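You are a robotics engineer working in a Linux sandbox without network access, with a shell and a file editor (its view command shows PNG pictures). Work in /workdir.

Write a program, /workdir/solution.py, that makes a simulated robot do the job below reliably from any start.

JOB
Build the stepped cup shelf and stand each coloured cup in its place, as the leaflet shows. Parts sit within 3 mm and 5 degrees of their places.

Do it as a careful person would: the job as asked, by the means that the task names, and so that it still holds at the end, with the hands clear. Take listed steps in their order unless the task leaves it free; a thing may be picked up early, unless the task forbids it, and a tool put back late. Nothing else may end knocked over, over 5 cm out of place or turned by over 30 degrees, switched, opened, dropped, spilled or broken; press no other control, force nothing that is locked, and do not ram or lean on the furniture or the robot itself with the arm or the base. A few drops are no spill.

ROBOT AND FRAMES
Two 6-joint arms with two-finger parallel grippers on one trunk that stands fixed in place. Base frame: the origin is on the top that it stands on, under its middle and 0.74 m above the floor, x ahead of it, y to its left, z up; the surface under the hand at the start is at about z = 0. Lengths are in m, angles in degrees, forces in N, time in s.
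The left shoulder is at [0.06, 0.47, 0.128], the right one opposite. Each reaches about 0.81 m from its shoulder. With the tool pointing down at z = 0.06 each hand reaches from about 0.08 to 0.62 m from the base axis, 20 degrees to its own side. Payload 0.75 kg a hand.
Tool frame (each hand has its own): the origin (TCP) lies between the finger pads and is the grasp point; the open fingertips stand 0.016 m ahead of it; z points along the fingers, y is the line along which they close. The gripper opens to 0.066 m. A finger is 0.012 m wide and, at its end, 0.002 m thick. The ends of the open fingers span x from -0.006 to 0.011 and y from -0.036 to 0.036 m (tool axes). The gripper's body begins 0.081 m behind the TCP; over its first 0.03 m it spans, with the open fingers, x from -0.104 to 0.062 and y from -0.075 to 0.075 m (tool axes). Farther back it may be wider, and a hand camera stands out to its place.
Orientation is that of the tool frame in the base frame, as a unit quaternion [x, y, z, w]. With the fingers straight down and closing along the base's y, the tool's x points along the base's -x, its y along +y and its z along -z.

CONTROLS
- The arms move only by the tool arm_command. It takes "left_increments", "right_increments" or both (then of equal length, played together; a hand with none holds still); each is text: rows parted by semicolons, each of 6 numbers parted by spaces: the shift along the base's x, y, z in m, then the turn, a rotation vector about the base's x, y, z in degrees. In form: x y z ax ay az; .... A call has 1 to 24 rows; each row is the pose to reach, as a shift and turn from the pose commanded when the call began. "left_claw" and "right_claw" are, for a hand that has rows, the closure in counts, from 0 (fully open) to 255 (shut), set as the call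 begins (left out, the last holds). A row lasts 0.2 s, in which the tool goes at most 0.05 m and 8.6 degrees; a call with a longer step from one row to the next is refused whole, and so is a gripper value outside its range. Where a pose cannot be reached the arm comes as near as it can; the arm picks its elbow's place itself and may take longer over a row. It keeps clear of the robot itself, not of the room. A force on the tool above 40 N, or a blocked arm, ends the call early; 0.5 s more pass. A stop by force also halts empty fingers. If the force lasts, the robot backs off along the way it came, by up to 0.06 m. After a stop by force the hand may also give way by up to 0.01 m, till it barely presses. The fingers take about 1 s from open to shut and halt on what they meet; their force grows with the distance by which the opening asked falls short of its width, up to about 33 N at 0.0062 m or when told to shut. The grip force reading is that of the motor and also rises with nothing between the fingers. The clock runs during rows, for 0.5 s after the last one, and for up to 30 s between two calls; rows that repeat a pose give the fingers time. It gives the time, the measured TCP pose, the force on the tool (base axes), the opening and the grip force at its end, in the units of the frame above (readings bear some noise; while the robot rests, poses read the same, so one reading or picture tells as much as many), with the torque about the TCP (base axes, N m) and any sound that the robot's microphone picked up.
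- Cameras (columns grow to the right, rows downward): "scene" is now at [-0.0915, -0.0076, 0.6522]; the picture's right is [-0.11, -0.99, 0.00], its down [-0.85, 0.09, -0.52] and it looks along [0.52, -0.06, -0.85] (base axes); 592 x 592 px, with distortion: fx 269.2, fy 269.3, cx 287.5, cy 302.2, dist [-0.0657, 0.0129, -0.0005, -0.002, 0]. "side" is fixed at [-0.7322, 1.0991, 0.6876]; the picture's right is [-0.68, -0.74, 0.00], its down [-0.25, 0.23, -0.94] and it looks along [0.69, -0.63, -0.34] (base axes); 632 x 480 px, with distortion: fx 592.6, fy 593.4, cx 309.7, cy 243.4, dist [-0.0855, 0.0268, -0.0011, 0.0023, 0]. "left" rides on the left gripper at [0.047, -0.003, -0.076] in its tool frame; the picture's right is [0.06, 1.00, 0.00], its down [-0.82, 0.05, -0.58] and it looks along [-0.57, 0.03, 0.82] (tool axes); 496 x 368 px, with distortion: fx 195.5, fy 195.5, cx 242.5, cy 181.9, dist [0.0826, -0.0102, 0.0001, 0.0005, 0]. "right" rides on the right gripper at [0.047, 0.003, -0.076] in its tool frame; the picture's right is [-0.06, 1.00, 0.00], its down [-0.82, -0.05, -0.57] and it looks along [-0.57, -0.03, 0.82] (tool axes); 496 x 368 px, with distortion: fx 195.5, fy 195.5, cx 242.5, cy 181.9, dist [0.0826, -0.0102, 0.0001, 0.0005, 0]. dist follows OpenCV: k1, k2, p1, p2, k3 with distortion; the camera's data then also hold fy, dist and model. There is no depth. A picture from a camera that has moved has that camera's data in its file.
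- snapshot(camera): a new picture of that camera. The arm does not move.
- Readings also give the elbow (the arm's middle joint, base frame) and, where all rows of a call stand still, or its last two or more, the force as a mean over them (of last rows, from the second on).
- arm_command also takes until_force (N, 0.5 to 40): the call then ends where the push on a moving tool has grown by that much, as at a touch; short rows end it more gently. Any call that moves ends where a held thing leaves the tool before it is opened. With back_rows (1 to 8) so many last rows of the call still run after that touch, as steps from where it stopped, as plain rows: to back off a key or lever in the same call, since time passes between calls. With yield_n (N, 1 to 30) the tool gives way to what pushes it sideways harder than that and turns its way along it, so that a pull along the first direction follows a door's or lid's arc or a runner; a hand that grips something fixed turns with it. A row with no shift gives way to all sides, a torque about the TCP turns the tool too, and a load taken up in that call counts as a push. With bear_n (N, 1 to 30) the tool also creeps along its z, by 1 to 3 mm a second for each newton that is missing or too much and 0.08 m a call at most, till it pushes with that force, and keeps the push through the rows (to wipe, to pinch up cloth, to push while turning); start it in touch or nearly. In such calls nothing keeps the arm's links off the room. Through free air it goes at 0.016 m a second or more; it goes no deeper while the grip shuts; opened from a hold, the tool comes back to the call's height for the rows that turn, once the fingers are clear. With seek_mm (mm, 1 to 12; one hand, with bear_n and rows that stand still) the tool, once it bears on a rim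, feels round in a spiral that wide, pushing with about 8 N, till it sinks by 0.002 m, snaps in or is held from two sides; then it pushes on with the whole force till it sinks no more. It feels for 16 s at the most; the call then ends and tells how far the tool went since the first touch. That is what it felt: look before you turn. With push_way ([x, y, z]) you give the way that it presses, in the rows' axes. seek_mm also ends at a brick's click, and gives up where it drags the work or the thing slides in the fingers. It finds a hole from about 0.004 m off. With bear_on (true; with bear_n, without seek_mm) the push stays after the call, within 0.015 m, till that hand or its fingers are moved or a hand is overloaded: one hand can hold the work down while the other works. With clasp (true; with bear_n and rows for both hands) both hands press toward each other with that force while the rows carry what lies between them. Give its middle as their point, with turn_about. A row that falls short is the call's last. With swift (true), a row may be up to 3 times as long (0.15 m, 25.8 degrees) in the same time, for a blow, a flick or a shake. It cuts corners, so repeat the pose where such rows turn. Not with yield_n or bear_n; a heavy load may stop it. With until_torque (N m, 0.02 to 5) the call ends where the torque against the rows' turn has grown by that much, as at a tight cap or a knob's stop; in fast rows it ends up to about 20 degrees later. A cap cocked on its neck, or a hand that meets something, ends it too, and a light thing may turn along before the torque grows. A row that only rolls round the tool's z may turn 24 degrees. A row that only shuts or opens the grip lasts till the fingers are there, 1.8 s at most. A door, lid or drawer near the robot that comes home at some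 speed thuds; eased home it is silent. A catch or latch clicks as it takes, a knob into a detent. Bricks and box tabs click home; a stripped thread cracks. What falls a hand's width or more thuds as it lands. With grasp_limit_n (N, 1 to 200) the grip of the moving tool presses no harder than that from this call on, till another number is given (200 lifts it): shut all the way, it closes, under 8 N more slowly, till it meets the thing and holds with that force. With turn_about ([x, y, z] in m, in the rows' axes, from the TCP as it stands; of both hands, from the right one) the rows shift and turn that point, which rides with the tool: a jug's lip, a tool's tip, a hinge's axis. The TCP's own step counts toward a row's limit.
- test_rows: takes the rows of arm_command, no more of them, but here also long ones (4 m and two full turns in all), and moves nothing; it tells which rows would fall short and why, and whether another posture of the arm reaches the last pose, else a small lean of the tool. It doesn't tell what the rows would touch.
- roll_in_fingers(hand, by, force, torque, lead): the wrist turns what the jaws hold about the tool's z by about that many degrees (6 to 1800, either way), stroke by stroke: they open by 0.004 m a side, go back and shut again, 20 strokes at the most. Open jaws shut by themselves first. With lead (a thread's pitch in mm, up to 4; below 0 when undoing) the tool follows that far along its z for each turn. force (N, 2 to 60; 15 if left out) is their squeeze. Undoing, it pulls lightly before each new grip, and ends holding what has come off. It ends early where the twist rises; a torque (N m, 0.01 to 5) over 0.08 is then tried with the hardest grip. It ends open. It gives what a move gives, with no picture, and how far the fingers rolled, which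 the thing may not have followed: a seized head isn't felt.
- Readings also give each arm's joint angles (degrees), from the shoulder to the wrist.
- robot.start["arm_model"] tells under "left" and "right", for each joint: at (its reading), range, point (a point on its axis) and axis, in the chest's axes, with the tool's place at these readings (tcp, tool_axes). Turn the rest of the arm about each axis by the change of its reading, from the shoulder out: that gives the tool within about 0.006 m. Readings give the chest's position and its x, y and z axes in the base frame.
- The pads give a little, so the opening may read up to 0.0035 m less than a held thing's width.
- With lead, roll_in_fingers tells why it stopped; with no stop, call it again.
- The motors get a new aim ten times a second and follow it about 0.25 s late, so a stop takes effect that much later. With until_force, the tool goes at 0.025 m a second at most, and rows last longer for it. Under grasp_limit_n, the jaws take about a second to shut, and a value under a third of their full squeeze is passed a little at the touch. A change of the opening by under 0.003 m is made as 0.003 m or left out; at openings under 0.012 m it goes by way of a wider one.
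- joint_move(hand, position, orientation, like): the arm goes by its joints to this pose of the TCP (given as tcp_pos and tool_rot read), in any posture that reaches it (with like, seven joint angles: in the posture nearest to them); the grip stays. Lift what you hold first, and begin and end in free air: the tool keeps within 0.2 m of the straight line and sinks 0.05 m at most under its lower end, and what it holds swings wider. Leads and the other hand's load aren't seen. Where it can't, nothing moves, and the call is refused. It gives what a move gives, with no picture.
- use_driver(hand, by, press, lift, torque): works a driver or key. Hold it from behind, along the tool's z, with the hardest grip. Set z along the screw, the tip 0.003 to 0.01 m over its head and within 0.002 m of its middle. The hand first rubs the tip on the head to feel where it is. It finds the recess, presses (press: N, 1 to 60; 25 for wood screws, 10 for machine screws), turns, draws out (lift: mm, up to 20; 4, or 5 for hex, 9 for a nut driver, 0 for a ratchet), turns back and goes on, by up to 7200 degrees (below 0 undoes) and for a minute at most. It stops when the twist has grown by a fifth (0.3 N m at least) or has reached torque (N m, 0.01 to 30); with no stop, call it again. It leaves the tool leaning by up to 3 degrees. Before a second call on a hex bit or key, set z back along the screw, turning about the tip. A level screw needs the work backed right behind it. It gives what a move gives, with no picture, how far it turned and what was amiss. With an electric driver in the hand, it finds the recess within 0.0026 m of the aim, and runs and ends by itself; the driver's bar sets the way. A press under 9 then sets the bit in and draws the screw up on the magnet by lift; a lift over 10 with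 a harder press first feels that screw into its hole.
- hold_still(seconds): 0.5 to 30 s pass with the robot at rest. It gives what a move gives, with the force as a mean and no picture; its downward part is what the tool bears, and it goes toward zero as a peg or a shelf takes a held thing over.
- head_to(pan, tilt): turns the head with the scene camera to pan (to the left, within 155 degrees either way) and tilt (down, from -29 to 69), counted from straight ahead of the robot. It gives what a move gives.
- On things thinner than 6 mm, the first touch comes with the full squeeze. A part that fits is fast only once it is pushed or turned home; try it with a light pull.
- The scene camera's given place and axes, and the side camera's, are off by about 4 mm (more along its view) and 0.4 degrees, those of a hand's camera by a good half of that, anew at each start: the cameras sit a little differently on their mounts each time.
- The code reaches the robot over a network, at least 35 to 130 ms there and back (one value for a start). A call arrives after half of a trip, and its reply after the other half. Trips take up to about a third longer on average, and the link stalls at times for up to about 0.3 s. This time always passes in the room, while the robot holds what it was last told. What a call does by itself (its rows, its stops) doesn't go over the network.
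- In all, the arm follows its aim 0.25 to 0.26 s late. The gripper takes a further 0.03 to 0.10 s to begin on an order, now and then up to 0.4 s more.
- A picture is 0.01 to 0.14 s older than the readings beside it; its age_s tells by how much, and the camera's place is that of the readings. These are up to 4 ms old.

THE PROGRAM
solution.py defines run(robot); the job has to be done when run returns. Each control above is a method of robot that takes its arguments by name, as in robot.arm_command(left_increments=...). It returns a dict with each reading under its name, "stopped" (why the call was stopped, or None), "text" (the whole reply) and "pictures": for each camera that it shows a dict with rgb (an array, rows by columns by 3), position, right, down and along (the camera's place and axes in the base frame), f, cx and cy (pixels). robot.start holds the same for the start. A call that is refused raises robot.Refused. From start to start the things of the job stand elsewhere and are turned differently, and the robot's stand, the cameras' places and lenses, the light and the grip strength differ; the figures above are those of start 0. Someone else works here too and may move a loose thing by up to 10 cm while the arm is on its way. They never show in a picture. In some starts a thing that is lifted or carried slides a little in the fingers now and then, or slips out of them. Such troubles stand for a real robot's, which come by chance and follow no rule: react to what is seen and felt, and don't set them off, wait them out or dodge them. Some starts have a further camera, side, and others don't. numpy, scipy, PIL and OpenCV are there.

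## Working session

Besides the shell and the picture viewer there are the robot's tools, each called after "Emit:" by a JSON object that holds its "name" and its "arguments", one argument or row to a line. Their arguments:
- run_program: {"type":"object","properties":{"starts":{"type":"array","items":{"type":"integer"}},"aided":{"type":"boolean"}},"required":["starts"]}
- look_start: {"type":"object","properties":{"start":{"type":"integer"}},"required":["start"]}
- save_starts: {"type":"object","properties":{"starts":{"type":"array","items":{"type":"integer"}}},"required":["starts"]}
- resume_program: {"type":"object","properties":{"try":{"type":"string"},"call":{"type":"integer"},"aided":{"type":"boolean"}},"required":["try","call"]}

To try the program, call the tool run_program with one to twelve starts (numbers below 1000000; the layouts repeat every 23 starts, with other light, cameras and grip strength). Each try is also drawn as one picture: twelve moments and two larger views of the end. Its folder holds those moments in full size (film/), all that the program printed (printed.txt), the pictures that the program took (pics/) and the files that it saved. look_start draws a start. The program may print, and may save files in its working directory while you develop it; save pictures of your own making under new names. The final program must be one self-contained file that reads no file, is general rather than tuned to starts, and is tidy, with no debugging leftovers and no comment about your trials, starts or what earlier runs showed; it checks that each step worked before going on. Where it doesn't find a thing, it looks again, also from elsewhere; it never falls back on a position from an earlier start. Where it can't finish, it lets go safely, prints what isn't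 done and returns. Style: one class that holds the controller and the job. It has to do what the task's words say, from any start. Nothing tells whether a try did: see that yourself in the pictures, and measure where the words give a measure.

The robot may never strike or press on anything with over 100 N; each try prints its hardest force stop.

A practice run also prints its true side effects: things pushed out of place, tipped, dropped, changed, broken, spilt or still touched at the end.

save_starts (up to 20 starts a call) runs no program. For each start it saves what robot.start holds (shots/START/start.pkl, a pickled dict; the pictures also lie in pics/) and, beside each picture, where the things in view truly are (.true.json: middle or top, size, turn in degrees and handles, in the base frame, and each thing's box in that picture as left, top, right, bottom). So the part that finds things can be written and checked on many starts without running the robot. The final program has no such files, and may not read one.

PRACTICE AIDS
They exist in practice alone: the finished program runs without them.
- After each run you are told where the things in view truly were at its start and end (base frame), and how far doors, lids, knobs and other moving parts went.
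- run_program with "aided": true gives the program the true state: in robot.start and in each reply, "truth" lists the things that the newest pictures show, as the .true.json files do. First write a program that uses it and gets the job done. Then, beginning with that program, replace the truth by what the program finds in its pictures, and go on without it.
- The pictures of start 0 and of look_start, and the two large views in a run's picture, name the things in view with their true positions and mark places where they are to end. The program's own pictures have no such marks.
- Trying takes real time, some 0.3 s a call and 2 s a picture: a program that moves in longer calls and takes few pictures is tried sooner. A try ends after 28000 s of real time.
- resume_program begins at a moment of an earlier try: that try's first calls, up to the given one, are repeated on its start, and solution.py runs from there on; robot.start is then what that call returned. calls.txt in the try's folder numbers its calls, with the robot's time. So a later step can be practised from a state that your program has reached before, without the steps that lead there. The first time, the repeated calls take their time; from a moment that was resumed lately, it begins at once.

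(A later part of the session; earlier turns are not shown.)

View /workdir/v/m.png

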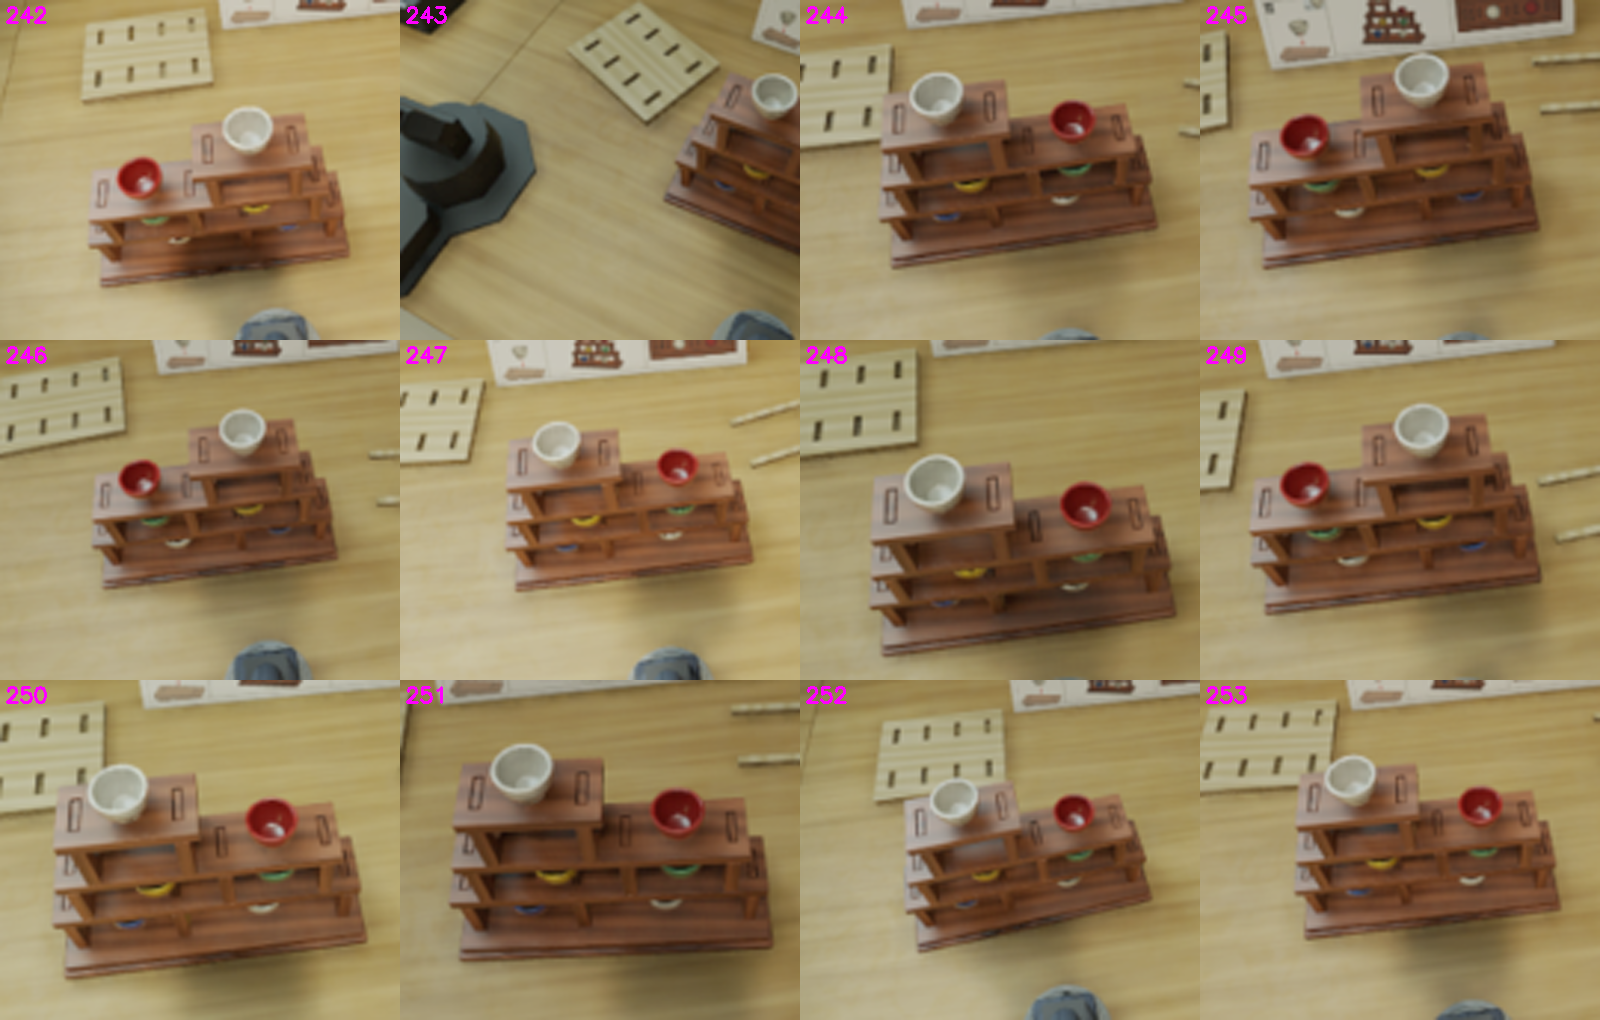

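Emit:
{"name": "run_program", "arguments": {
  "starts": [254,255,256,257,258,259,260,261,262,263,264,265]
}}

```text
start 254: the program ran to its end; ended at 1352 s after 781 calls; force stops 0; side effects: none; picture: runs/047_start254/film.png
truly, at the start (base frame, m): shelf plinth middle [0.32, -0.027, 0.012], turned -92.0 degrees; shelf upright middle [0.395, 0.34, 0.044], turned -87.0 degrees; shelf upright middle [0.397, 0.29, 0.044], turned -87.0 degrees; shelf upright middle [0.4, 0.24, 0.044], turned -87.0 degrees; glazed cup middle [0.604, 0.291, 0.015], turned 127.0 degrees; glazed cup middle [0.171, 0.091, 0.015], turned -159.0 degrees; long shelf board middle [0.158, -0.131, 0.006], turned -95.0 degrees; shelf upright middle [0.403, 0.19, 0.044], turned -87.0 degrees; shelf upright middle [0.482, 0.345, 0.044], turned -87.0 degrees; shelf upright middle [0.485, 0.295, 0.044], turned -87.0 degrees; glazed cup middle [0.268, 0.414, 0.015], turned 25.0 degrees; glazed cup middle [0.451, 0.027, 0.015], turned 59.0 degrees; medium shelf board middle [0.219, -0.43, 0.006], turned -93.0 degrees; shelf upright middle [0.488, 0.245, 0.044], turned -87.0 degrees; shelf upright middle [0.491, 0.195, 0.044], turned -87.0 degrees; glazed cup middle [0.22, 0.233, 0.015], turned 131.0 degrees
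truly, at the end (base frame, m): shelf plinth middle [0.202, 0.03, 0.012], turned -91.0 degrees; shelf upright middle [0.199, -0.08, 0.12], turned -91.0 degrees; shelf upright middle [0.199, -0.102, 0.052], turned -91.0 degrees; shelf upright middle [0.202, 0.06, 0.052], turned -91.0 degrees; glazed cup middle [0.203, 0.112, 0.039], turned 66.0 degrees; glazed cup middle [0.201, -0.021, 0.039], turned -147.0 degrees; long shelf board middle [0.202, 0.03, 0.086], turned -91.0 degrees; shelf upright middle [0.205, 0.162, 0.052], turned -91.0 degrees; shelf upright middle [0.202, 0.038, 0.188], turned -91.0 degrees; shelf upright middle [0.204, 0.118, 0.188], turned -91.0 degrees; glazed cup middle [0.203, 0.075, 0.107], turned -39.0 degrees; glazed cup middle [0.2, -0.034, 0.107], turned 29.0 degrees; medium shelf board middle [0.202, 0.03, 0.154], turned -92.0 degrees; shelf upright middle [0.201, 0.01, 0.12], turned -91.0 degrees; shelf upright middle [0.204, 0.14, 0.12], turned -91.0 degrees; glazed cup middle [0.2, -0.035, 0.175], turned -178.0 degrees
The shelf is built, with the cups in their places.

start 255: the program ran to its end; ended at 1293 s after 608 calls; force stops 0; side effects: none; picture: runs/047_start255/film.png
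truly, at the start (base frame, m): shelf plinth middle [0.34, -0.05, 0.012], turned -90.0 degrees; shelf upright middle [0.419, 0.323, 0.044], turned -90.0 degrees; shelf upright middle [0.419, 0.273, 0.044], turned -90.0 degrees; shelf upright middle [0.42, 0.223, 0.044], turned -90.0 degrees; glazed cup middle [0.214, 0.182, 0.015], turned 175.0 degrees; glazed cup middle [-0.006, 0.097, 0.015], turned -128.0 degrees; long shelf board middle [0.381, -0.35, 0.018], turned -5.0 degrees; shelf upright middle [0.42, 0.173, 0.044], turned -90.0 degrees; shelf upright middle [0.507, 0.323, 0.044], turned -90.0 degrees; shelf upright middle [0.507, 0.273, 0.044], turned -90.0 degrees; glazed cup middle [0.162, 0.079, 0.015], turned 103.0 degrees; glazed cup middle [0.288, 0.193, 0.015], turned -131.0 degrees; medium shelf board middle [0.283, -0.567, 0.006], turned 19.0 degrees; shelf upright middle [0.508, 0.223, 0.044], turned -90.0 degrees; shelf upright middle [0.508, 0.173, 0.044], turned -90.0 degrees; glazed cup middle [0.45, 0.032, 0.015], turned 71.0 degrees
truly, at the end (base frame, m): shelf plinth middle [0.202, 0.027, 0.012], turned -91.0 degrees; shelf upright middle [0.201, -0.084, 0.12], turned 89.0 degrees; shelf upright middle [0.2, -0.106, 0.052], turned 89.0 degrees; shelf upright middle [0.203, 0.057, 0.052], turned -91.0 degrees; glazed cup middle [0.204, 0.108, 0.039], turned -156.0 degrees; glazed cup middle [0.202, -0.025, 0.039], turned -83.0 degrees; long shelf board middle [0.202, 0.026, 0.086], turned -91.0 degrees; shelf upright middle [0.205, 0.158, 0.052], turned 89.0 degrees; shelf upright middle [0.203, 0.034, 0.188], turned -91.0 degrees; shelf upright middle [0.205, 0.114, 0.188], turned -91.0 degrees; glazed cup middle [0.203, 0.071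, 0.107], turned 73.0 degrees; glazed cup middle [0.202, -0.038, 0.107], turned -69.0 degrees; medium shelf board middle [0.203, 0.026, 0.154], turned -91.0 degrees; shelf upright middle [0.202, 0.006, 0.12], turned -91.0 degrees; shelf upright middle [0.204, 0.136, 0.12], turned -91.0 degrees; glazed cup middle [0.202, -0.038, 0.175], turned 96.0 degrees
The shelf is built, with the cups in their places.

start 256: the program ran to its end; ended at 1945 s after 1116 calls; force stops 0; side effects: none; picture: runs/047_start256/film.png
truly, at the start (base frame, m): shelf plinth middle [0.312, 0.018, 0.012], turned -95.0 degrees; shelf upright middle [0.368, 0.395, 0.044], turned -103.0 degrees; shelf upright middle [0.357, 0.346, 0.044], turned -103.0 degrees; shelf upright middle [0.346, 0.297, 0.044], turned -103.0 degrees; glazed cup middle [0.15, -0.037, 0.015], turned 123.0 degrees; glazed cup middle [0.338, 0.5, 0.015], turned 109.0 degrees; long shelf board middle [0.348, -0.312, 0.018], turned 4.0 degrees; shelf upright middle [0.335, 0.249, 0.044], turned -103.0 degrees; shelf upright middle [0.454, 0.375, 0.044], turned -103.0 degrees; shelf upright middle [0.443, 0.327, 0.044], turned -103.0 degrees; glazed cup middle [0.099, 0.15, 0.015], turned 105.0 degrees; glazed cup middle [0.208, 0.415, 0.015], turned -17.0 degrees; medium shelf board middle [0.317, -0.487, 0.014], turned -127.0 degrees; shelf upright middle [0.432, 0.278, 0.044], turned -103.0 degrees; shelf upright middle [0.421, 0.229, 0.044], turned -103.0 degrees; glazed cup middle [0.06, 0.222, 0.015], turned -154.0 degrees
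truly, at the end (base frame, m): shelf plinth middle [0.201, 0.031, 0.012], turned -91.0 degrees; shelf upright middle [0.204, 0.119, 0.188], turned 89.0 degrees; shelf upright middle [0.202, 0.011, 0.12], turned 89.0 degrees; shelf upright middle [0.2, -0.101, 0.052], turned 89.0 degrees; glazed cup middle [0.203, 0.113, 0.039], turned 153.0 degrees; glazed cup middle [0.338, 0.5, 0.015], turned 109.0 degrees; long shelf board middle [0.202, 0.031, 0.086], turned -91.0 degrees; shelf upright middle [0.204, 0.163, 0.052], turned 89.0 degrees; shelf upright middle [0.203, 0.039, 0.188], turned -91.0 degrees; shelf upright middle [0.2, -0.079, 0.12], turned 89.0 degrees; glazed cup middle [0.203, 0.075, 0.107], turned 121.0 degrees; glazed cup middle [0.2, -0.034, 0.107], turned -64.0 degrees; medium shelf board middle [0.202, 0.031, 0.154], turned -91.0 degrees; shelf upright middle [0.204, 0.141, 0.12], turned 89.0 degrees; shelf upright middle [0.202, 0.061, 0.052], turned -91.0 degrees; glazed cup middle [0.202, -0.034, 0.175], turned -65.0 degrees
Cannot go on: the shelf is not where it was.
Steps not done: 16 (short), 17 (white)

start 257: the program ran to its end; ended at 1245 s after 601 calls; force stops 0; side effects: none; picture: runs/047_start257/film.png
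truly, at the start (base frame, m): shelf plinth middle [0.339, -0.028, 0.012], turned -91.0 degrees; shelf upright middle [0.43, 0.325, 0.044], turned -89.0 degrees; shelf upright middle [0.431, 0.275, 0.044], turned -89.0 degrees; shelf upright middle [0.432, 0.225, 0.044], turned -89.0 degrees; glazed cup middle [0.249, 0.184, 0.015], turned 13.0 degrees; glazed cup middle [0.203, 0.101, 0.015], turned 103.0 degrees; long shelf board middle [0.435, -0.564, 0.006], turned 9.0 degrees; shelf upright middle [0.433, 0.175, 0.044], turned -89.0 degrees; shelf upright middle [0.518, 0.327, 0.044], turned -89.0 degrees; shelf upright middle [0.519, 0.277, 0.044], turned -89.0 degrees; glazed cup middle [0.456, -0.104, 0.015], turned -142.0 degrees; glazed cup middle [0.457, 0.054, 0.015], turned 32.0 degrees; medium shelf board middle [0.331, -0.247, 0.018], turned -6.0 degrees; shelf upright middle [0.52, 0.227, 0.044], turned -89.0 degrees; shelf upright middle [0.521, 0.177, 0.044], turned -89.0 degrees; glazed cup middle [0.231, 0.02, 0.015], turned 71.0 degrees
truly, at the end (base frame, m): shelf plinth middle [0.198, 0.027, 0.012], turned -91.0 degrees; shelf upright middle [0.198, 0.007, 0.12], turned -91.0 degrees; shelf upright middle [0.197, -0.105, 0.052], turned 89.0 degrees; shelf upright middle [0.199, 0.057, 0.052], turned 89.0 degrees; glazed cup middle [0.199, 0.109, 0.039], turned 59.0 degrees; glazed cup middle [0.198, -0.024, 0.039], turned 8.0 degrees; long shelf board middle [0.199, 0.027, 0.086], turned -91.0 degrees; shelf upright middle [0.2, 0.159, 0.052], turned -91.0 degrees; shelf upright middle [0.199, 0.034, 0.188], turned -91.0 degrees; shelf upright middle [0.2, 0.114, 0.188], turned -91.0 degrees; glazed cup middle [0.199, 0.072, 0.107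], turned -111.0 degrees; glazed cup middle [0.197, -0.039, 0.107], turned -43.0 degrees; medium shelf board middle [0.199, 0.026, 0.154], turned -91.0 degrees; shelf upright middle [0.197, -0.083, 0.12], turned -91.0 degrees; shelf upright middle [0.2, 0.137, 0.12], turned -91.0 degrees; glazed cup middle [0.198, -0.037, 0.175], turned 26.0 degrees
The shelf is built, with the cups in their places.

start 258: the program ran to its end; ended at 1090 s after 810 calls; force stops 0; side effects: none; picture: runs/047_start258/film.png
truly, at the start (base frame, m): shelf plinth middle [0.244, -0.084, 0.012], turned 39.0 degrees; shelf upright middle [0.405, 0.324, 0.044], turned -83.0 degrees; shelf upright middle [0.411, 0.274, 0.044], turned -83.0 degrees; shelf upright middle [0.417, 0.224, 0.044], turned -83.0 degrees; glazed cup middle [0.212, 0.106, 0.015], turned -17.0 degrees; glazed cup middle [0.066, 0.316, 0.015], turned 154.0 degrees; long shelf board middle [0.32, -0.375, 0.018], turned -3.0 degrees; shelf upright middle [0.422, 0.175, 0.044], turned -83.0 degrees; shelf upright middle [0.493, 0.334, 0.044], turned -83.0 degrees; shelf upright middle [0.498, 0.284, 0.044], turned -83.0 degrees; glazed cup middle [0.305, 0.125, 0.015], turned -36.0 degrees; glazed cup middle [0.183, 0.38, 0.015], turned 29.0 degrees; medium shelf board middle [0.456, -0.475, 0.013], turned 5.0 degrees; shelf upright middle [0.504, 0.234, 0.044], turned -83.0 degrees; shelf upright middle [0.51, 0.185, 0.044], turned -83.0 degrees; glazed cup middle [0.34, 0.46, 0.015], turned 56.0 degrees
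truly, at the end (base frame, m): shelf plinth middle [0.162, 0.046, 0.012], turned 90.0 degrees; shelf upright middle [0.162, -0.064, 0.12], turned 90.0 degrees; shelf upright middle [0.162, 0.178, 0.052], turned 90.0 degrees; shelf upright middle [0.162, 0.016, 0.052], turned 90.0 degrees; glazed cup middle [0.162, -0.035, 0.039], turned 28.0 degrees; glazed cup middle [0.163, -0.002, 0.243], turned 171.0 degrees; long shelf board middle [0.162, 0.046, 0.086], turned 90.0 degrees; shelf upright middle [0.162, -0.086, 0.052], turned 90.0 degrees; shelf upright middle [0.163, 0.038, 0.188], turned -90.0 degrees; shelf upright middle [0.163, -0.042, 0.188], turned -90.0 degrees; glazed cup middle [0.162, 0.001, 0.107], turned -8.0 degrees; glazed cup middle [0.162, 0.11, 0.107], turned -32.0 degrees; medium shelf board middle [0.162, 0.046, 0.154], turned 90.0 degrees; shelf upright middle [0.162, 0.156, 0.12], turned -90.0 degrees; shelf upright middle [0.162, 0.066, 0.12], turned -90.0 degrees; glazed cup middle [0.162, 0.111, 0.175], turned -21.0 degrees
The shelf is built, with the cups in their places.

start 259: the program ran to its end; ended at 1146 s after 551 calls; force stops 0; side effects: none; picture: runs/047_start259/film.png
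truly, at the start (base frame, m): shelf plinth middle [0.226, -0.008, 0.012], turned -13.0 degrees; shelf upright middle [0.346, 0.275, 0.044], turned -88.0 degrees; shelf upright middle [0.349, 0.225, 0.044], turned -88.0 degrees; shelf upright middle [0.351, 0.175, 0.044], turned -88.0 degrees; glazed cup middle [0.361, 0.367, 0.015], turned 111.0 degrees; glazed cup middle [0.145, 0.303, 0.015], turned 177.0 degrees; long shelf board middle [0.287, -0.308, 0.018], turned 1.0 degrees; shelf upright middle [0.353, 0.125, 0.044], turned -88.0 degrees; shelf upright middle [0.434, 0.279, 0.044], turned -88.0 degrees; shelf upright middle [0.436, 0.229, 0.044], turned -88.0 degrees; glazed cup middle [0.238, 0.199, 0.015], turned -158.0 degrees; glazed cup middle [0.651, 0.192, 0.015], turned -166.0 degrees; medium shelf board middle [0.309, -0.475, 0.018], turned 15.0 degrees; shelf upright middle [0.439, 0.179, 0.044], turned -88.0 degrees; shelf upright middle [0.441, 0.129, 0.044], turned -88.0 degrees; glazed cup middle [0.448, 0.367, 0.015], turned 11.0 degrees
truly, at the end (base frame, m): shelf plinth middle [0.154, 0.03, 0.012], turned -89.0 degrees; shelf upright middle [0.155, 0.01, 0.12], turned 91.0 degrees; shelf upright middle [0.157, -0.102, 0.052], turned 91.0 degrees; shelf upright middle [0.154, 0.06, 0.052], turned 91.0 degrees; glazed cup middle [0.152, 0.111, 0.039], turned 49.0 degrees; glazed cup middle [0.154, 0.078, 0.243], turned 164.0 degrees; long shelf board middle [0.155, 0.03, 0.086], turned -89.0 degrees; shelf upright middle [0.152, 0.162, 0.052], turned 91.0 degrees; shelf upright middle [0.155, 0.038, 0.188], turned 91.0 degrees; shelf upright middle [0.153, 0.118, 0.188], turned -89.0 degrees; glazed cup middle [0.154, 0.075, 0.107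], turned 133.0 degrees; glazed cup middle [0.157, -0.035, 0.107], turned 88.0 degrees; medium shelf board middle [0.155, 0.03, 0.154], turned -89.0 degrees; shelf upright middle [0.157, -0.08, 0.12], turned -89.0 degrees; shelf upright middle [0.153, 0.14, 0.12], turned -89.0 degrees; glazed cup middle [0.157, -0.034, 0.175], turned -3.0 degrees
The shelf is built, with the cups in their places.

start 260: the program ran to its end; ended at 1396 s after 679 calls; force stops 0; side effects: none; picture: runs/047_start260/film.png
truly, at the start (base frame, m): shelf plinth middle [0.34, -0.05, 0.012], turned -90.0 degrees; shelf upright middle [0.362, 0.306, 0.044], turned -87.0 degrees; shelf upright middle [0.364, 0.256, 0.044], turned -87.0 degrees; shelf upright middle [0.367, 0.206, 0.044], turned -87.0 degrees; glazed cup middle [0.228, 0.339, 0.015], turned 56.0 degrees; glazed cup middle [0.148, 0.092, 0.015], turned -83.0 degrees; long shelf board middle [0.235, -0.258, 0.006], turned -88.0 degrees; shelf upright middle [0.369, 0.156, 0.044], turned -87.0 degrees; shelf upright middle [0.449, 0.311, 0.044], turned -87.0 degrees; shelf upright middle [0.452, 0.261, 0.044], turned -87.0 degrees; glazed cup middle [0.359, 0.411, 0.015], turned -155.0 degrees; glazed cup middle [0.125, 0.301, 0.015], turned -96.0 degrees; medium shelf board middle [0.438, -0.502, 0.013], turned -170.0 degrees; shelf upright middle [0.454, 0.211, 0.044], turned -87.0 degrees; shelf upright middle [0.457, 0.161, 0.044], turned -87.0 degrees; glazed cup middle [0.225, -0.052, 0.015], turned -17.0 degrees
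truly, at the end (base frame, m): shelf plinth middle [0.201, 0.03, 0.012], turned -91.0 degrees; shelf upright middle [0.2, -0.081, 0.12], turned 89.0 degrees; shelf upright middle [0.2, -0.102, 0.052], turned 89.0 degrees; shelf upright middle [0.202, 0.06, 0.052], turned 89.0 degrees; glazed cup middle [0.202, 0.111, 0.039], turned 24.0 degrees; glazed cup middle [0.202, 0.078, 0.243], turned -57.0 degrees; long shelf board middle [0.201, 0.029, 0.086], turned -91.0 degrees; shelf upright middle [0.203, 0.161, 0.052], turned 89.0 degrees; shelf upright middle [0.201, 0.037, 0.188], turned 89.0 degrees; shelf upright middle [0.202, 0.117, 0.188], turned -91.0 degrees; glazed cup middle [0.201, 0.074, 0.107], turned 173.0 degrees; glazed cup middle [0.201, -0.035, 0.107], turned -98.0 degrees; medium shelf board middle [0.201, 0.029, 0.154], turned -91.0 degrees; shelf upright middle [0.201, 0.009, 0.12], turned -91.0 degrees; shelf upright middle [0.203, 0.139, 0.12], turned -91.0 degrees; glazed cup middle [0.2, -0.035, 0.175], turned -2.0 degrees
The shelf is built, with the cups in their places.

start 261: the program ran to its end; ended at 1301 s after 724 calls; force stops 0; side effects: none; picture: runs/047_start261/film.png
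truly, at the start (base frame, m): shelf plinth middle [0.278, -0.006, 0.012], turned -178.0 degrees; shelf upright middle [0.37, 0.345, 0.044], turned -106.0 degrees; shelf upright middle [0.356, 0.296, 0.044], turned -106.0 degrees; shelf upright middle [0.343, 0.248, 0.044], turned -106.0 degrees; glazed cup middle [0.624, 0.261, 0.015], turned -62.0 degrees; glazed cup middle [0.047, 0.313, 0.015], turned -27.0 degrees; long shelf board middle [0.297, -0.13, 0.006], turned 0.0 degrees; shelf upright middle [0.329, 0.2, 0.044], turned -106.0 degrees; shelf upright middle [0.455, 0.32, 0.044], turned -106.0 degrees; shelf upright middle [0.441, 0.272, 0.044], turned -106.0 degrees; glazed cup middle [0.179, 0.109, 0.015], turned 3.0 degrees; glazed cup middle [0.374, 0.421, 0.015], turned -14.0 degrees; medium shelf board middle [0.325, -0.52, 0.013], turned -50.0 degrees; shelf upright middle [0.427, 0.224, 0.044], turned -106.0 degrees; shelf upright middle [0.413, 0.176, 0.044], turned -106.0 degrees; glazed cup middle [0.29, 0.1, 0.015], turned 85.0 degrees
truly, at the end (base frame, m): shelf plinth middle [0.155, 0.03, 0.012], turned -91.0 degrees; shelf upright middle [0.157, 0.118, 0.188], turned -91.0 degrees; shelf upright middle [0.157, 0.14, 0.12], turned -91.0 degrees; shelf upright middle [0.156, 0.06, 0.052], turned 89.0 degrees; glazed cup middle [0.157, 0.11, 0.039], turned -136.0 degrees; glazed cup middle [0.155, 0.078, 0.243], turned -13.0 degrees; long shelf board middle [0.155, 0.03, 0.086], turned -91.0 degrees; shelf upright middle [0.158, 0.162, 0.052], turned 89.0 degrees; shelf upright middle [0.155, 0.038, 0.188], turned 89.0 degrees; shelf upright middle [0.152, -0.08, 0.12], turned 89.0 degrees; glazed cup middle [0.156, 0.076, 0.107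], turned -13.0 degrees; glazed cup middle [0.154, -0.034, 0.107], turned -31.0 degrees; medium shelf board middle [0.155, 0.03, 0.154], turned -91.0 degrees; shelf upright middle [0.154, 0.01, 0.12], turned 89.0 degrees; shelf upright middle [0.152, -0.102, 0.052], turned -91.0 degrees; glazed cup middle [0.153, -0.035, 0.175], turned 128.0 degrees
The shelf is built, with the cups in their places.

start 262: the program ran to its end; ended at 1185 s after 592 calls; force stops 0; side effects: none; picture: runs/047_start262/film.png
truly, at the start (base frame, m): shelf plinth middle [0.297, -0.039, 0.012], turned -107.0 degrees; shelf upright middle [0.347, 0.315, 0.044], turned -90.0 degrees; shelf upright middle [0.347, 0.265, 0.044], turned -90.0 degrees; shelf upright middle [0.346, 0.215, 0.044], turned -90.0 degrees; glazed cup middle [0.569, 0.311, 0.015], turned -163.0 degrees; glazed cup middle [0.442, 0.085, 0.015], turned -147.0 degrees; long shelf board middle [0.364, -0.39, 0.018], turned -1.0 degrees; shelf upright middle [0.346, 0.165, 0.044], turned -90.0 degrees; shelf upright middle [0.435, 0.314, 0.044], turned -90.0 degrees; shelf upright middle [0.435, 0.264, 0.044], turned -90.0 degrees; glazed cup middle [0.06, 0.274, 0.015], turned 152.0 degrees; glazed cup middle [0.177, 0.29, 0.015], turned 64.0 degrees; medium shelf board middle [0.42, -0.533, 0.016], turned -29.0 degrees; shelf upright middle [0.434, 0.214, 0.044], turned -90.0 degrees; shelf upright middle [0.434, 0.164, 0.044], turned -90.0 degrees; glazed cup middle [0.252, 0.232, 0.015], turned -172.0 degrees
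truly, at the end (base frame, m): shelf plinth middle [0.209, 0.03, 0.012], turned -88.0 degrees; shelf upright middle [0.214, -0.08, 0.12], turned -88.0 degrees; shelf upright middle [0.205, 0.139, 0.12], turned -88.0 degrees; shelf upright middle [0.208, 0.06, 0.052], turned -88.0 degrees; glazed cup middle [0.206, 0.111, 0.039], turned 108.0 degrees; glazed cup middle [0.21, -0.021, 0.039], turned -146.0 degrees; long shelf board middle [0.21, 0.03, 0.086], turned -88.0 degrees; shelf upright middle [0.205, 0.162, 0.052], turned 92.0 degrees; shelf upright middle [0.209, 0.037, 0.188], turned 92.0 degrees; shelf upright middle [0.206, 0.117, 0.188], turned 92.0 degrees; glazed cup middle [0.208, 0.074, 0.107], turned 169.0 degrees; glazed cup middle [0.212, -0.036, 0.107], turned 35.0 degrees; medium shelf board middle [0.21, 0.029, 0.154], turned -88.0 degrees; shelf upright middle [0.21, 0.01, 0.12], turned -88.0 degrees; shelf upright middle [0.214, -0.102, 0.052], turned -88.0 degrees; glazed cup middle [0.212, -0.035, 0.175], turned 11.0 degrees
The shelf is built, with the cups in their places.

start 263: the program ran to its end; ended at 1187 s after 549 calls; force stops 0; side effects: none; picture: runs/047_start263/film.png
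truly, at the start (base frame, m): shelf plinth middle [0.348, -0.148, 0.012], turned -88.0 degrees; shelf upright middle [0.337, 0.287, 0.044], turned -91.0 degrees; shelf upright middle [0.337, 0.237, 0.044], turned -91.0 degrees; shelf upright middle [0.336, 0.187, 0.044], turned -91.0 degrees; glazed cup middle [0.579, 0.298, 0.015], turned -179.0 degrees; glazed cup middle [0.189, 0.089, 0.015], turned 101.0 degrees; long shelf board middle [0.355, -0.475, 0.018], turned 0.0 degrees; shelf upright middle [0.336, 0.137, 0.044], turned -91.0 degrees; shelf upright middle [0.425, 0.286, 0.044], turned -91.0 degrees; shelf upright middle [0.425, 0.236, 0.044], turned -91.0 degrees; glazed cup middle [0.145, -0.157, 0.015], turned -55.0 degrees; glazed cup middle [0.23, -0.134, 0.015], turned -120.0 degrees; medium shelf board middle [0.262, -0.65, 0.006], turned 125.0 degrees; shelf upright middle [0.424, 0.186, 0.044], turned -91.0 degrees; shelf upright middle [0.424, 0.136, 0.044], turned -91.0 degrees; glazed cup middle [0.461, -0.072, 0.015], turned 23.0 degrees
truly, at the end (base frame, m): shelf plinth middle [0.207, 0.027, 0.012], turned -88.0 degrees; shelf upright middle [0.212, -0.084, 0.12], turned 92.0 degrees; shelf upright middle [0.203, 0.136, 0.12], turned -88.0 degrees; shelf upright middle [0.206, 0.057, 0.052], turned 92.0 degrees; glazed cup middle [0.205, 0.108, 0.039], turned 124.0 degrees; glazed cup middle [0.209, -0.024, 0.039], turned -1.0 degrees; long shelf board middle [0.208, 0.027, 0.086], turned -88.0 degrees; shelf upright middle [0.202, 0.159, 0.052], turned 92.0 degrees; shelf upright middle [0.208, 0.034, 0.188], turned 92.0 degrees; shelf upright middle [0.204, 0.114, 0.188], turned 92.0 degrees; glazed cup middle [0.206, 0.071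, 0.107], turned 37.0 degrees; glazed cup middle [0.211, -0.039, 0.107], turned 138.0 degrees; medium shelf board middle [0.208, 0.026, 0.154], turned -88.0 degrees; shelf upright middle [0.209, 0.006, 0.12], turned -88.0 degrees; shelf upright middle [0.212, -0.105, 0.052], turned -88.0 degrees; glazed cup middle [0.21, -0.039, 0.175], turned 54.0 degrees
The shelf is built, with the cups in their places.

start 264: the program ran to its end; ended at 1151 s after 529 calls; force stops 0; side effects: none; picture: runs/047_start264/film.png
truly, at the start (base frame, m): shelf plinth middle [0.169, -0.058, 0.012], turned 92.0 degrees; shelf upright middle [0.326, 0.28, 0.044], turned -94.0 degrees; shelf upright middle [0.323, 0.231, 0.044], turned -94.0 degrees; shelf upright middle [0.319, 0.181, 0.044], turned -94.0 degrees; glazed cup middle [0.39, 0.452, 0.015], turned -125.0 degrees; glazed cup middle [0.036, 0.087, 0.015], turned 152.0 degrees; long shelf board middle [0.378, -0.38, 0.018], turned 4.0 degrees; shelf upright middle [0.315, 0.131, 0.044], turned -94.0 degrees; shelf upright middle [0.414, 0.274, 0.044], turned -94.0 degrees; shelf upright middle [0.41, 0.224, 0.044], turned -94.0 degrees; glazed cup middle [0.194, 0.232, 0.015], turned 79.0 degrees; glazed cup middle [0.226, 0.151, 0.015], turned -93.0 degrees; medium shelf board middle [0.414, -0.197, 0.014], turned 77.0 degrees; shelf upright middle [0.407, 0.174, 0.044], turned -94.0 degrees; shelf upright middle [0.403, 0.124, 0.044], turned -94.0 degrees; glazed cup middle [0.292, 0.387, 0.015], turned 174.0 degrees
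truly, at the end (base frame, m): shelf plinth middle [0.175, 0.053, 0.012], turned 90.0 degrees; shelf upright middle [0.175, 0.163, 0.12], turned 90.0 degrees; shelf upright middle [0.175, 0.185, 0.052], turned -90.0 degrees; shelf upright middle [0.175, 0.023, 0.052], turned -90.0 degrees; glazed cup middle [0.175, -0.028, 0.039], turned -141.0 degrees; glazed cup middle [0.175, 0.006, 0.243], turned 60.0 degrees; long shelf board middle [0.176, 0.053, 0.086], turned 90.0 degrees; shelf upright middle [0.176, -0.079, 0.052], turned -90.0 degrees; shelf upright middle [0.176, 0.045, 0.188], turned 90.0 degrees; shelf upright middle [0.176, -0.035, 0.188], turned 90.0 degrees; glazed cup middle [0.176, 0.006, 0.107], turned 20.0 degrees; glazed cup middle [0.176, 0.117, 0.107], turned 39.0 degrees; medium shelf board middle [0.176, 0.053, 0.154], turned 90.0 degrees; shelf upright middle [0.176, 0.073, 0.12], turned -90.0 degrees; shelf upright middle [0.176, -0.057, 0.12], turned -90.0 degrees; glazed cup middle [0.175, 0.118, 0.175], turned 128.0 degrees
The shelf is built, with the cups in their places.

start 265: the program ran to its end; ended at 1043 s after 634 calls; force stops 0; side effects: none; picture: runs/047_start265/film.png
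truly, at the start (base frame, m): shelf plinth middle [0.187, -0.196, 0.012], turned 87.0 degrees; shelf upright middle [0.432, 0.226, 0.044], turned -88.0 degrees; shelf upright middle [0.434, 0.176, 0.044], turned -88.0 degrees; shelf upright middle [0.436, 0.126, 0.044], turned -88.0 degrees; glazed cup middle [0.382, -0.184, 0.015], turned 115.0 degrees; glazed cup middle [0.311, 0.348, 0.015], turned -97.0 degrees; long shelf board middle [0.335, -0.431, 0.018], turned -3.0 degrees; shelf upright middle [0.438, 0.076, 0.044], turned -88.0 degrees; shelf upright middle [0.52, 0.229, 0.044], turned -88.0 degrees; shelf upright middle [0.522, 0.179, 0.044], turned -88.0 degrees; glazed cup middle [0.159, 0.151, 0.015], turned -4.0 degrees; glazed cup middle [0.344, 0.002, 0.015], turned 158.0 degrees; medium shelf board middle [0.217, -0.615, 0.006], turned -4.0 degrees; shelf upright middle [0.524, 0.129, 0.044], turned -88.0 degrees; shelf upright middle [0.525, 0.079, 0.044], turned -88.0 degrees; glazed cup middle [0.264, 0.194, 0.015], turned 21.0 degrees
truly, at the end (base frame, m): shelf plinth middle [0.176, 0.046, 0.012], turned 89.0 degrees; shelf upright middle [0.176, -0.065, 0.12], turned -91.0 degrees; shelf upright middle [0.178, 0.178, 0.052], turned -91.0 degrees; shelf upright middle [0.176, 0.016, 0.052], turned 89.0 degrees; glazed cup middle [0.175, -0.035, 0.039], turned 115.0 degrees; glazed cup middle [0.177, -0.002, 0.243], turned 157.0 degrees; long shelf board middle [0.177, 0.046, 0.086], turned 89.0 degrees; shelf upright middle [0.175, -0.086, 0.052], turned -91.0 degrees; shelf upright middle [0.178, 0.037, 0.188], turned -91.0 degrees; shelf upright middle [0.178, 0.156, 0.12], turned -91.0 degrees; glazed cup middle [0.177, 0.001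, 0.107], turned 70.0 degrees; glazed cup middle [0.177, 0.11, 0.107], turned 156.0 degrees; medium shelf board middle [0.178, 0.045, 0.154], turned 89.0 degrees; shelf upright middle [0.177, 0.066, 0.12], turned -91.0 degrees; shelf upright middle [0.177, -0.043, 0.188], turned -91.0 degrees; glazed cup middle [0.178, 0.11, 0.175], turned -42.0 degrees
The shelf is built, with the cups in their places.
```

View /workdir/runs/047_start256/film.png

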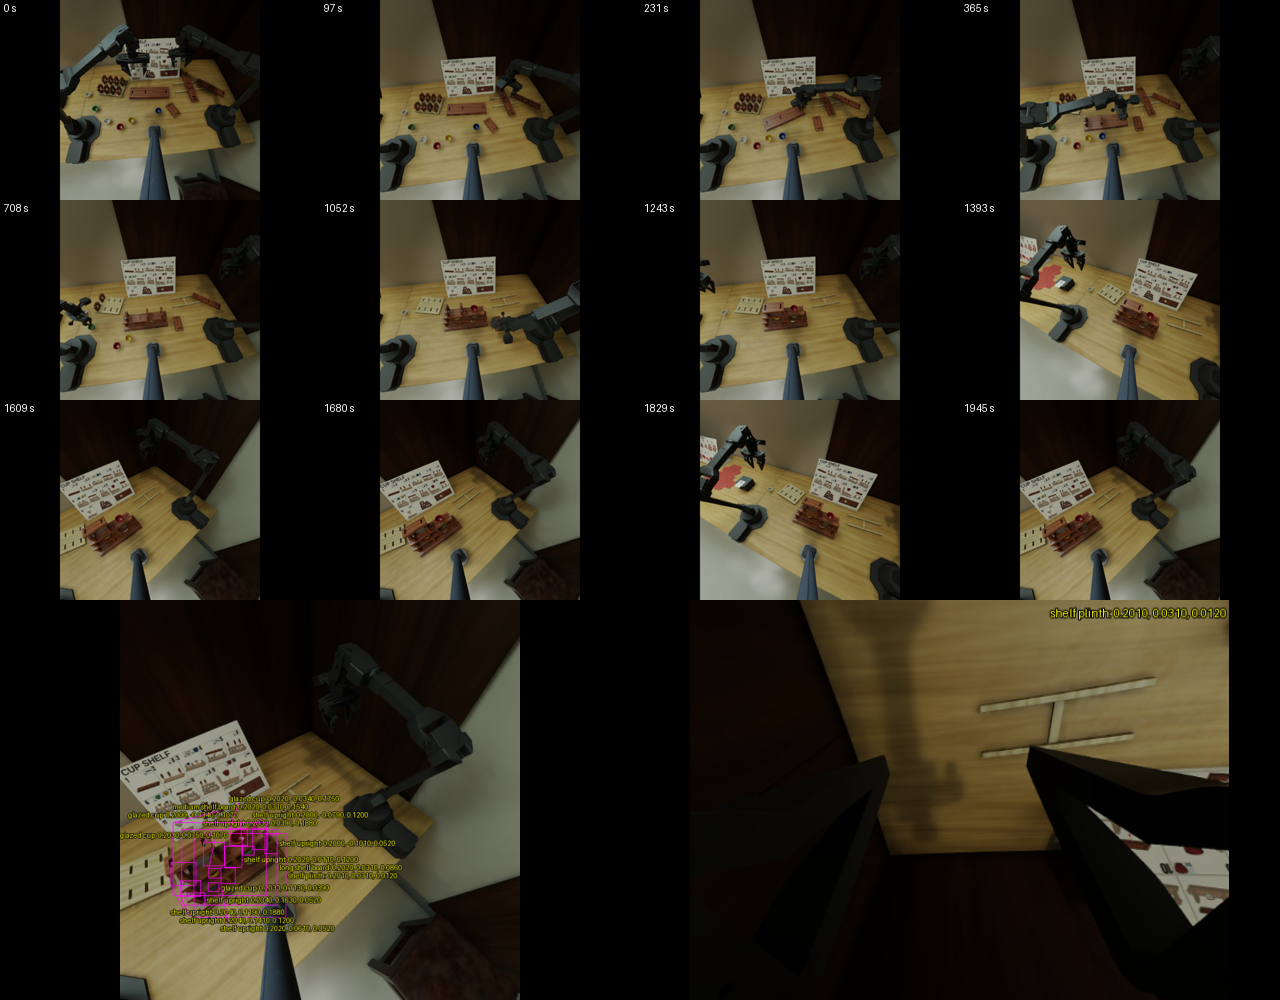

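```bash
cd /workdir && ls runs/047_start256 runs/047_start256/pics | tail -30 | tr '\n' ' '; grep -n -E "snapshot|head_to|claw|joint_move" runs/047_start256/calls.txt | tail -150 | cut -c1-110 | awk '{printf "%s | ", $0} NR%2==0{print ""}' | head -50; cat src/z_dbg.py | head -120
```

```text
965_left.json 965_left.png 969_scene.json 969_scene.png 971_scene.json 971_scene.png 973_scene.json 973_scene.png 975_left.json 975_left.png 978_left.json 978_left.png 980_left.json 980_left.png 982_left.json 982_left.png 984_left.json 984_left.png 986_left.json 986_left.png 989_right.json 989_right.png 992_right.json 992_right.png 994_right.json 994_right.png 996_right.json 996_right.png 998_right.json 998_right.png 713:713 885.7 s snapshot | 715:715 887.4 s snapshot | 
722:722 906.1 s snapshot | 724:724 908.0 s snapshot | 
731:731 917.8 s snapshot | 734:734 928.1 s snapshot | 
737:737 931.3 s snapshot | 744:744 947.8 s snapshot | 
746:746 949.6 s snapshot | 753:753 959.2 s snapshot | 
756:756 970.3 s snapshot | 763:763 978.6 s snapshot | 
771:771 998.9 s snapshot | 773:773 1000.9 s snapshot | 
781:781 1011.2 s snapshot | 787:787 1034.7 s snapshot | 
792:792 1052.8 s snapshot | 795:795 1056.6 s snapshot | 
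804:804 1083.5 s snapshot | 805:805 1083.8 s snapshot | 
810:810 1092.3 s head_to | 814:814 1105.6 s joint_move | 
816:816 1107.6 s snapshot | 817:817 1111.3 s head_to | 
818:818 1111.3 s snapshot | 819:819 1115.5 s head_to | 
820:820 1115.6 s snapshot | 822:822 1119.4 s snapshot | 
825:825 1128.0 s snapshot | 827:827 1135.5 s snapshot | 
829:829 1141.9 s snapshot | 831:831 1148.0 s snapshot | 
833:833 1156.1 s snapshot | 836:836 1164.5 s snapshot | 
839:839 1172.9 s snapshot | 841:841 1179.7 s snapshot | 
843:843 1185.7 s snapshot | 845:845 1192.0 s snapshot | 
847:847 1199.9 s snapshot | 851:851 1214.5 s snapshot | 
856:856 1222.6 s snapshot | 858:858 1226.3 s snapshot | 
861:861 1233.2 s snapshot | 862:862 1237.9 s head_to | 
865:865 1246.0 s snapshot | 866:866 1250.0 s head_to | 
867:867 1250.1 s snapshot | 868:868 1253.7 s head_to | 
869:869 1253.7 s snapshot | 871:871 1257.8 s snapshot | 
874:874 1266.1 s snapshot | 876:876 1273.2 s snapshot | 
878:878 1278.9 s snapshot | 880:880 1285.2 s snapshot | 
882:882 1292.8 s snapshot | 885:885 1301.3 s snapshot | 
888:888 1310.1 s snapshot | 890:890 1317.4 s snapshot | 
892:892 1323.7 s snapshot | 894:894 1330.0 s snapshot | 
896:896 1337.8 s snapshot | 903:903 1356.8 s snapshot | 
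908:908 1365.9 s snapshot | 910:910 1370.5 s snapshot | 
913:913 1377.5 s snapshot | 914:914 1381.2 s head_to | 
917:917 1389.4 s snapshot | 918:918 1392.5 s head_to | 
919:919 1392.5 s snapshot | 920:920 1396.4 s head_to | 
921:921 1396.4 s snapshot | 923:923 1399.4 s snapshot | 
926:926 1407.5 s snapshot | 928:928 1413.8 s snapshot | 
930:930 1419.5 s snapshot | 932:932 1425.8 s snapshot | 
934:934 1432.9 s snapshot | 937:937 1440.7 s snapshot | 
940:940 1448.8 s snapshot | 942:942 1455.5 s snapshot | 
944:944 1461.1 s snapshot | 946:946 1467.0 s snapshot | 
948:948 1474.1 s snapshot | 955:955 1491.8 s snapshot | 
960:960 1499.3 s snapshot | 962:962 1503.1 s snapshot | 
965:965 1510.0 s snapshot | 966:966 1513.9 s head_to | 
969:969 1521.9 s snapshot | 970:970 1524.5 s head_to | 
971:971 1524.5 s snapshot | 972:972 1528.3 s head_to | 
973:973 1528.3 s snapshot | 975:975 1531.6 s snapshot | 
977:977 1538.6 s snapshot | 979:979 1545.7 s snapshot | 
981:981 1551.2 s snapshot | 983:983 1557.5 s snapshot | 
985:985 1565.0 s snapshot | 988:988 1573.2 s snapshot | 


# ---------------------------------------------------------------- DEBUG
import sys, pickle, time, base64, zlib, traceback
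np.set_printoptions(precision=1, suppress=True, linewidth=220)
LOG = open("log.txt", "w")


class Spy:
    def __init__(s, robot, count):
        s.r, s.start, s.Refused, s.n, s.last, s.truth, s.pics, s.calls = robot, robot.start, robot.Refused, count, robot.start, robot.start.get("truth"), 0, []

    def __getattr__(s, name):
        def call(**k):
            try:
                r = getattr(s.r, name)(**k)
            except s.r.Refused as e:
                s.n += 1
                log("REFUSED", name, e)
                raise
            s.n += 1
            s.calls.append((s.n, name, k, {a: b for a, b in r.items() if a not in ("pictures", "text")}))
            if "left_tcp_pos" in r: s.last = r
            if name == "snapshot": s.truth = r.get("truth"); s.picture = r["pictures"][k["camera"]]
            if r.get("stopped") or "sound" in r: log("STOP", name, r.get("stopped"), r.get("sound"))
            elif name in ("arm_command", "test_rows"):
                for line in r["text"].split("\n"):
                    if any(w in line for w in ("short", "commanded", "reach", "sound", "thud")) and (name == "arm_command" or "body" in line): log("TEXT", name, line[:200])
            return r
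        return call


def log(*a):
    print(f"[{SPY.n} {SPY.last.get('t', 0):.0f}]", *a, file=LOG, flush=True)


class Debug(ShelfBuilder):
    fits = []

    def fit(self, view, parts, *a):
        r = super().fit(view, parts, *a)
        if not hasattr(view, "fits"): view.fits = []
        view.fits.append(r)
        if view is getattr(self, "lastview", None) and r.count and sys._getframe(2).f_code.co_name not in ("slots", "locate", "tried") and sys._getframe(3).f_code.co_name != "locate" and sys._getframe(4).f_code.co_name != "locate" and len(view.fits) < 12:
            log("   fit", parts[0].kind, len(parts), "m%.2f n%.0f" % (r.match, r.count), "" if r.edge is None else numbers(inv(parts[0].pose) @ r.places[0]))
        return r

    def flush(self):
        view = getattr(self, "lastview", None)
        if view is not None:
            im = cv2.resize((255 * (view.image / 255.) ** 0.7).astype(np.uint8), None, fx=2, fy=2, interpolation=cv2.INTER_CUBIC)
            for f in getattr(view, "fits", []):
                if f.edge is not None:
                    for p, g in zip(f.edge.pixels, f.edge.votes / f.edge.weight):
                        cv2.circle(im, tuple(((p + 0.5) * 8 - 2).round().astype(int)), 4, (0, 255, 0) if g > 0.25 else (0, 120, 255), -1, cv2.LINE_AA, 2)
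            cv2.putText(im, str(view.number), (5, 25), 0, 0.9, (255, 0, 255), 2)
            cv2.imwrite(f"o{view.number:04d}.jpg", im[:, :, ::-1], [cv2.IMWRITE_JPEG_QUALITY, 88])
        self.lastview = None

    def state(self):
        return {k: v for k, v in self.__dict__.items() if k not in ("robot", "shapes", "lastview", "mishaps", "trouble")}

    def make_view(self, picture):
        self.flush()
        view = super().make_view(picture)
        view.number = SPY.n
        if hasattr(self, "covariance"):
            self.lastview = view
            small = {k: v for k, v in self.state().items() if k not in ("table", "bare", "clutter")}
            pickle.dump((picture, small, SPY.truth), open(f"p{SPY.n:04d}.pkl", "wb"))
        return view

    def look(self, arm, *a, **k):
        view = super().look(arm, *a, **k)
        log("  look", arm.name, "shelf", getattr(view, "shelf_seen", None), "off", arm.offsets, "w%.1f" % arm.width)
        T = [t for t in SPY.truth or [] if "plinth" in t["name"]]
        if T:
            P = pose(*np.multiply(T[0]["centre"], 1000), rz=T[0]["yaw"])
            if P[:2, 0] @ self.plinth.pose[:2, 0] < 0: P = P @ pose(rz=180)
            log("   plinth true-est", numbers(inv(self.plinth.pose) @ P)[[0, 1, 2, 5]])
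        if arm.held and SPY.truth:
            t = min(SPY.truth, key=lambda t: norm(np.multiply(t["centre"], 1000) - arm.held.pose[:3, 3]))
            log("   held true-est", inv(self.plinth.pose)[:3, :3] @ (np.multiply(t["centre"], 1000) - arm.held.pose[:3, 3]), "yaw %.0f/%.1f tilt %s/%.1f" % (t["yaw"], heading(arm.held.pose), t["tilt"], np.degrees(np.arccos(min(1, abs(arm.held.pose[2, 2]))))))
        return view

    def travel(self, arm, target, *a):
        super().travel(arm, target, *a)
        log("  travel", arm.name, target[:3, 3])

    def settle(self, arm, target, *a):
        n = SPY.n
        try:
            super().settle(arm, target, *a)
        finally:
            log("  settle", SPY.n - n, np.array(self.miss(arm, target)))

    def follow(self, arm, stops, *a):
        super().follow(arm, stops, *a)
        if a: log("  follow", len(stops), "miss", np.array(self.miss(arm, stops[-1])), "F", np.array(SPY.last[arm.name + "_contact_force"]))

    def claw(self, arm, *a):
        super().claw(arm, *a)
        log("  claw", a, "w%.1f" % arm.width, "f", SPY.last[arm.name + "_grasp_force"])

    def pick(self, plan):
        log("PICK", plan.part.kind, plan.arm.name, "lean", plan.lean, "cost %.2f" % plan.cost, plan.part.pose[:3, 3])
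        return super().pick(plan)

    def put(self, arm, *a):
        log("PUT", arm.held.kind, "" if arm.spot is None else arm.spot[:3, 3])
        return super().put(arm, *a)

    def take_back(self, arm):
        log("TAKE BACK", arm.held.kind)
        return super().take_back(arm)

    def let_go(self, arm):
        part = arm.held
        super().let_go(arm)
        r = self.lastview.fits[-1] if getattr(self.lastview, "fits", None) else None
```

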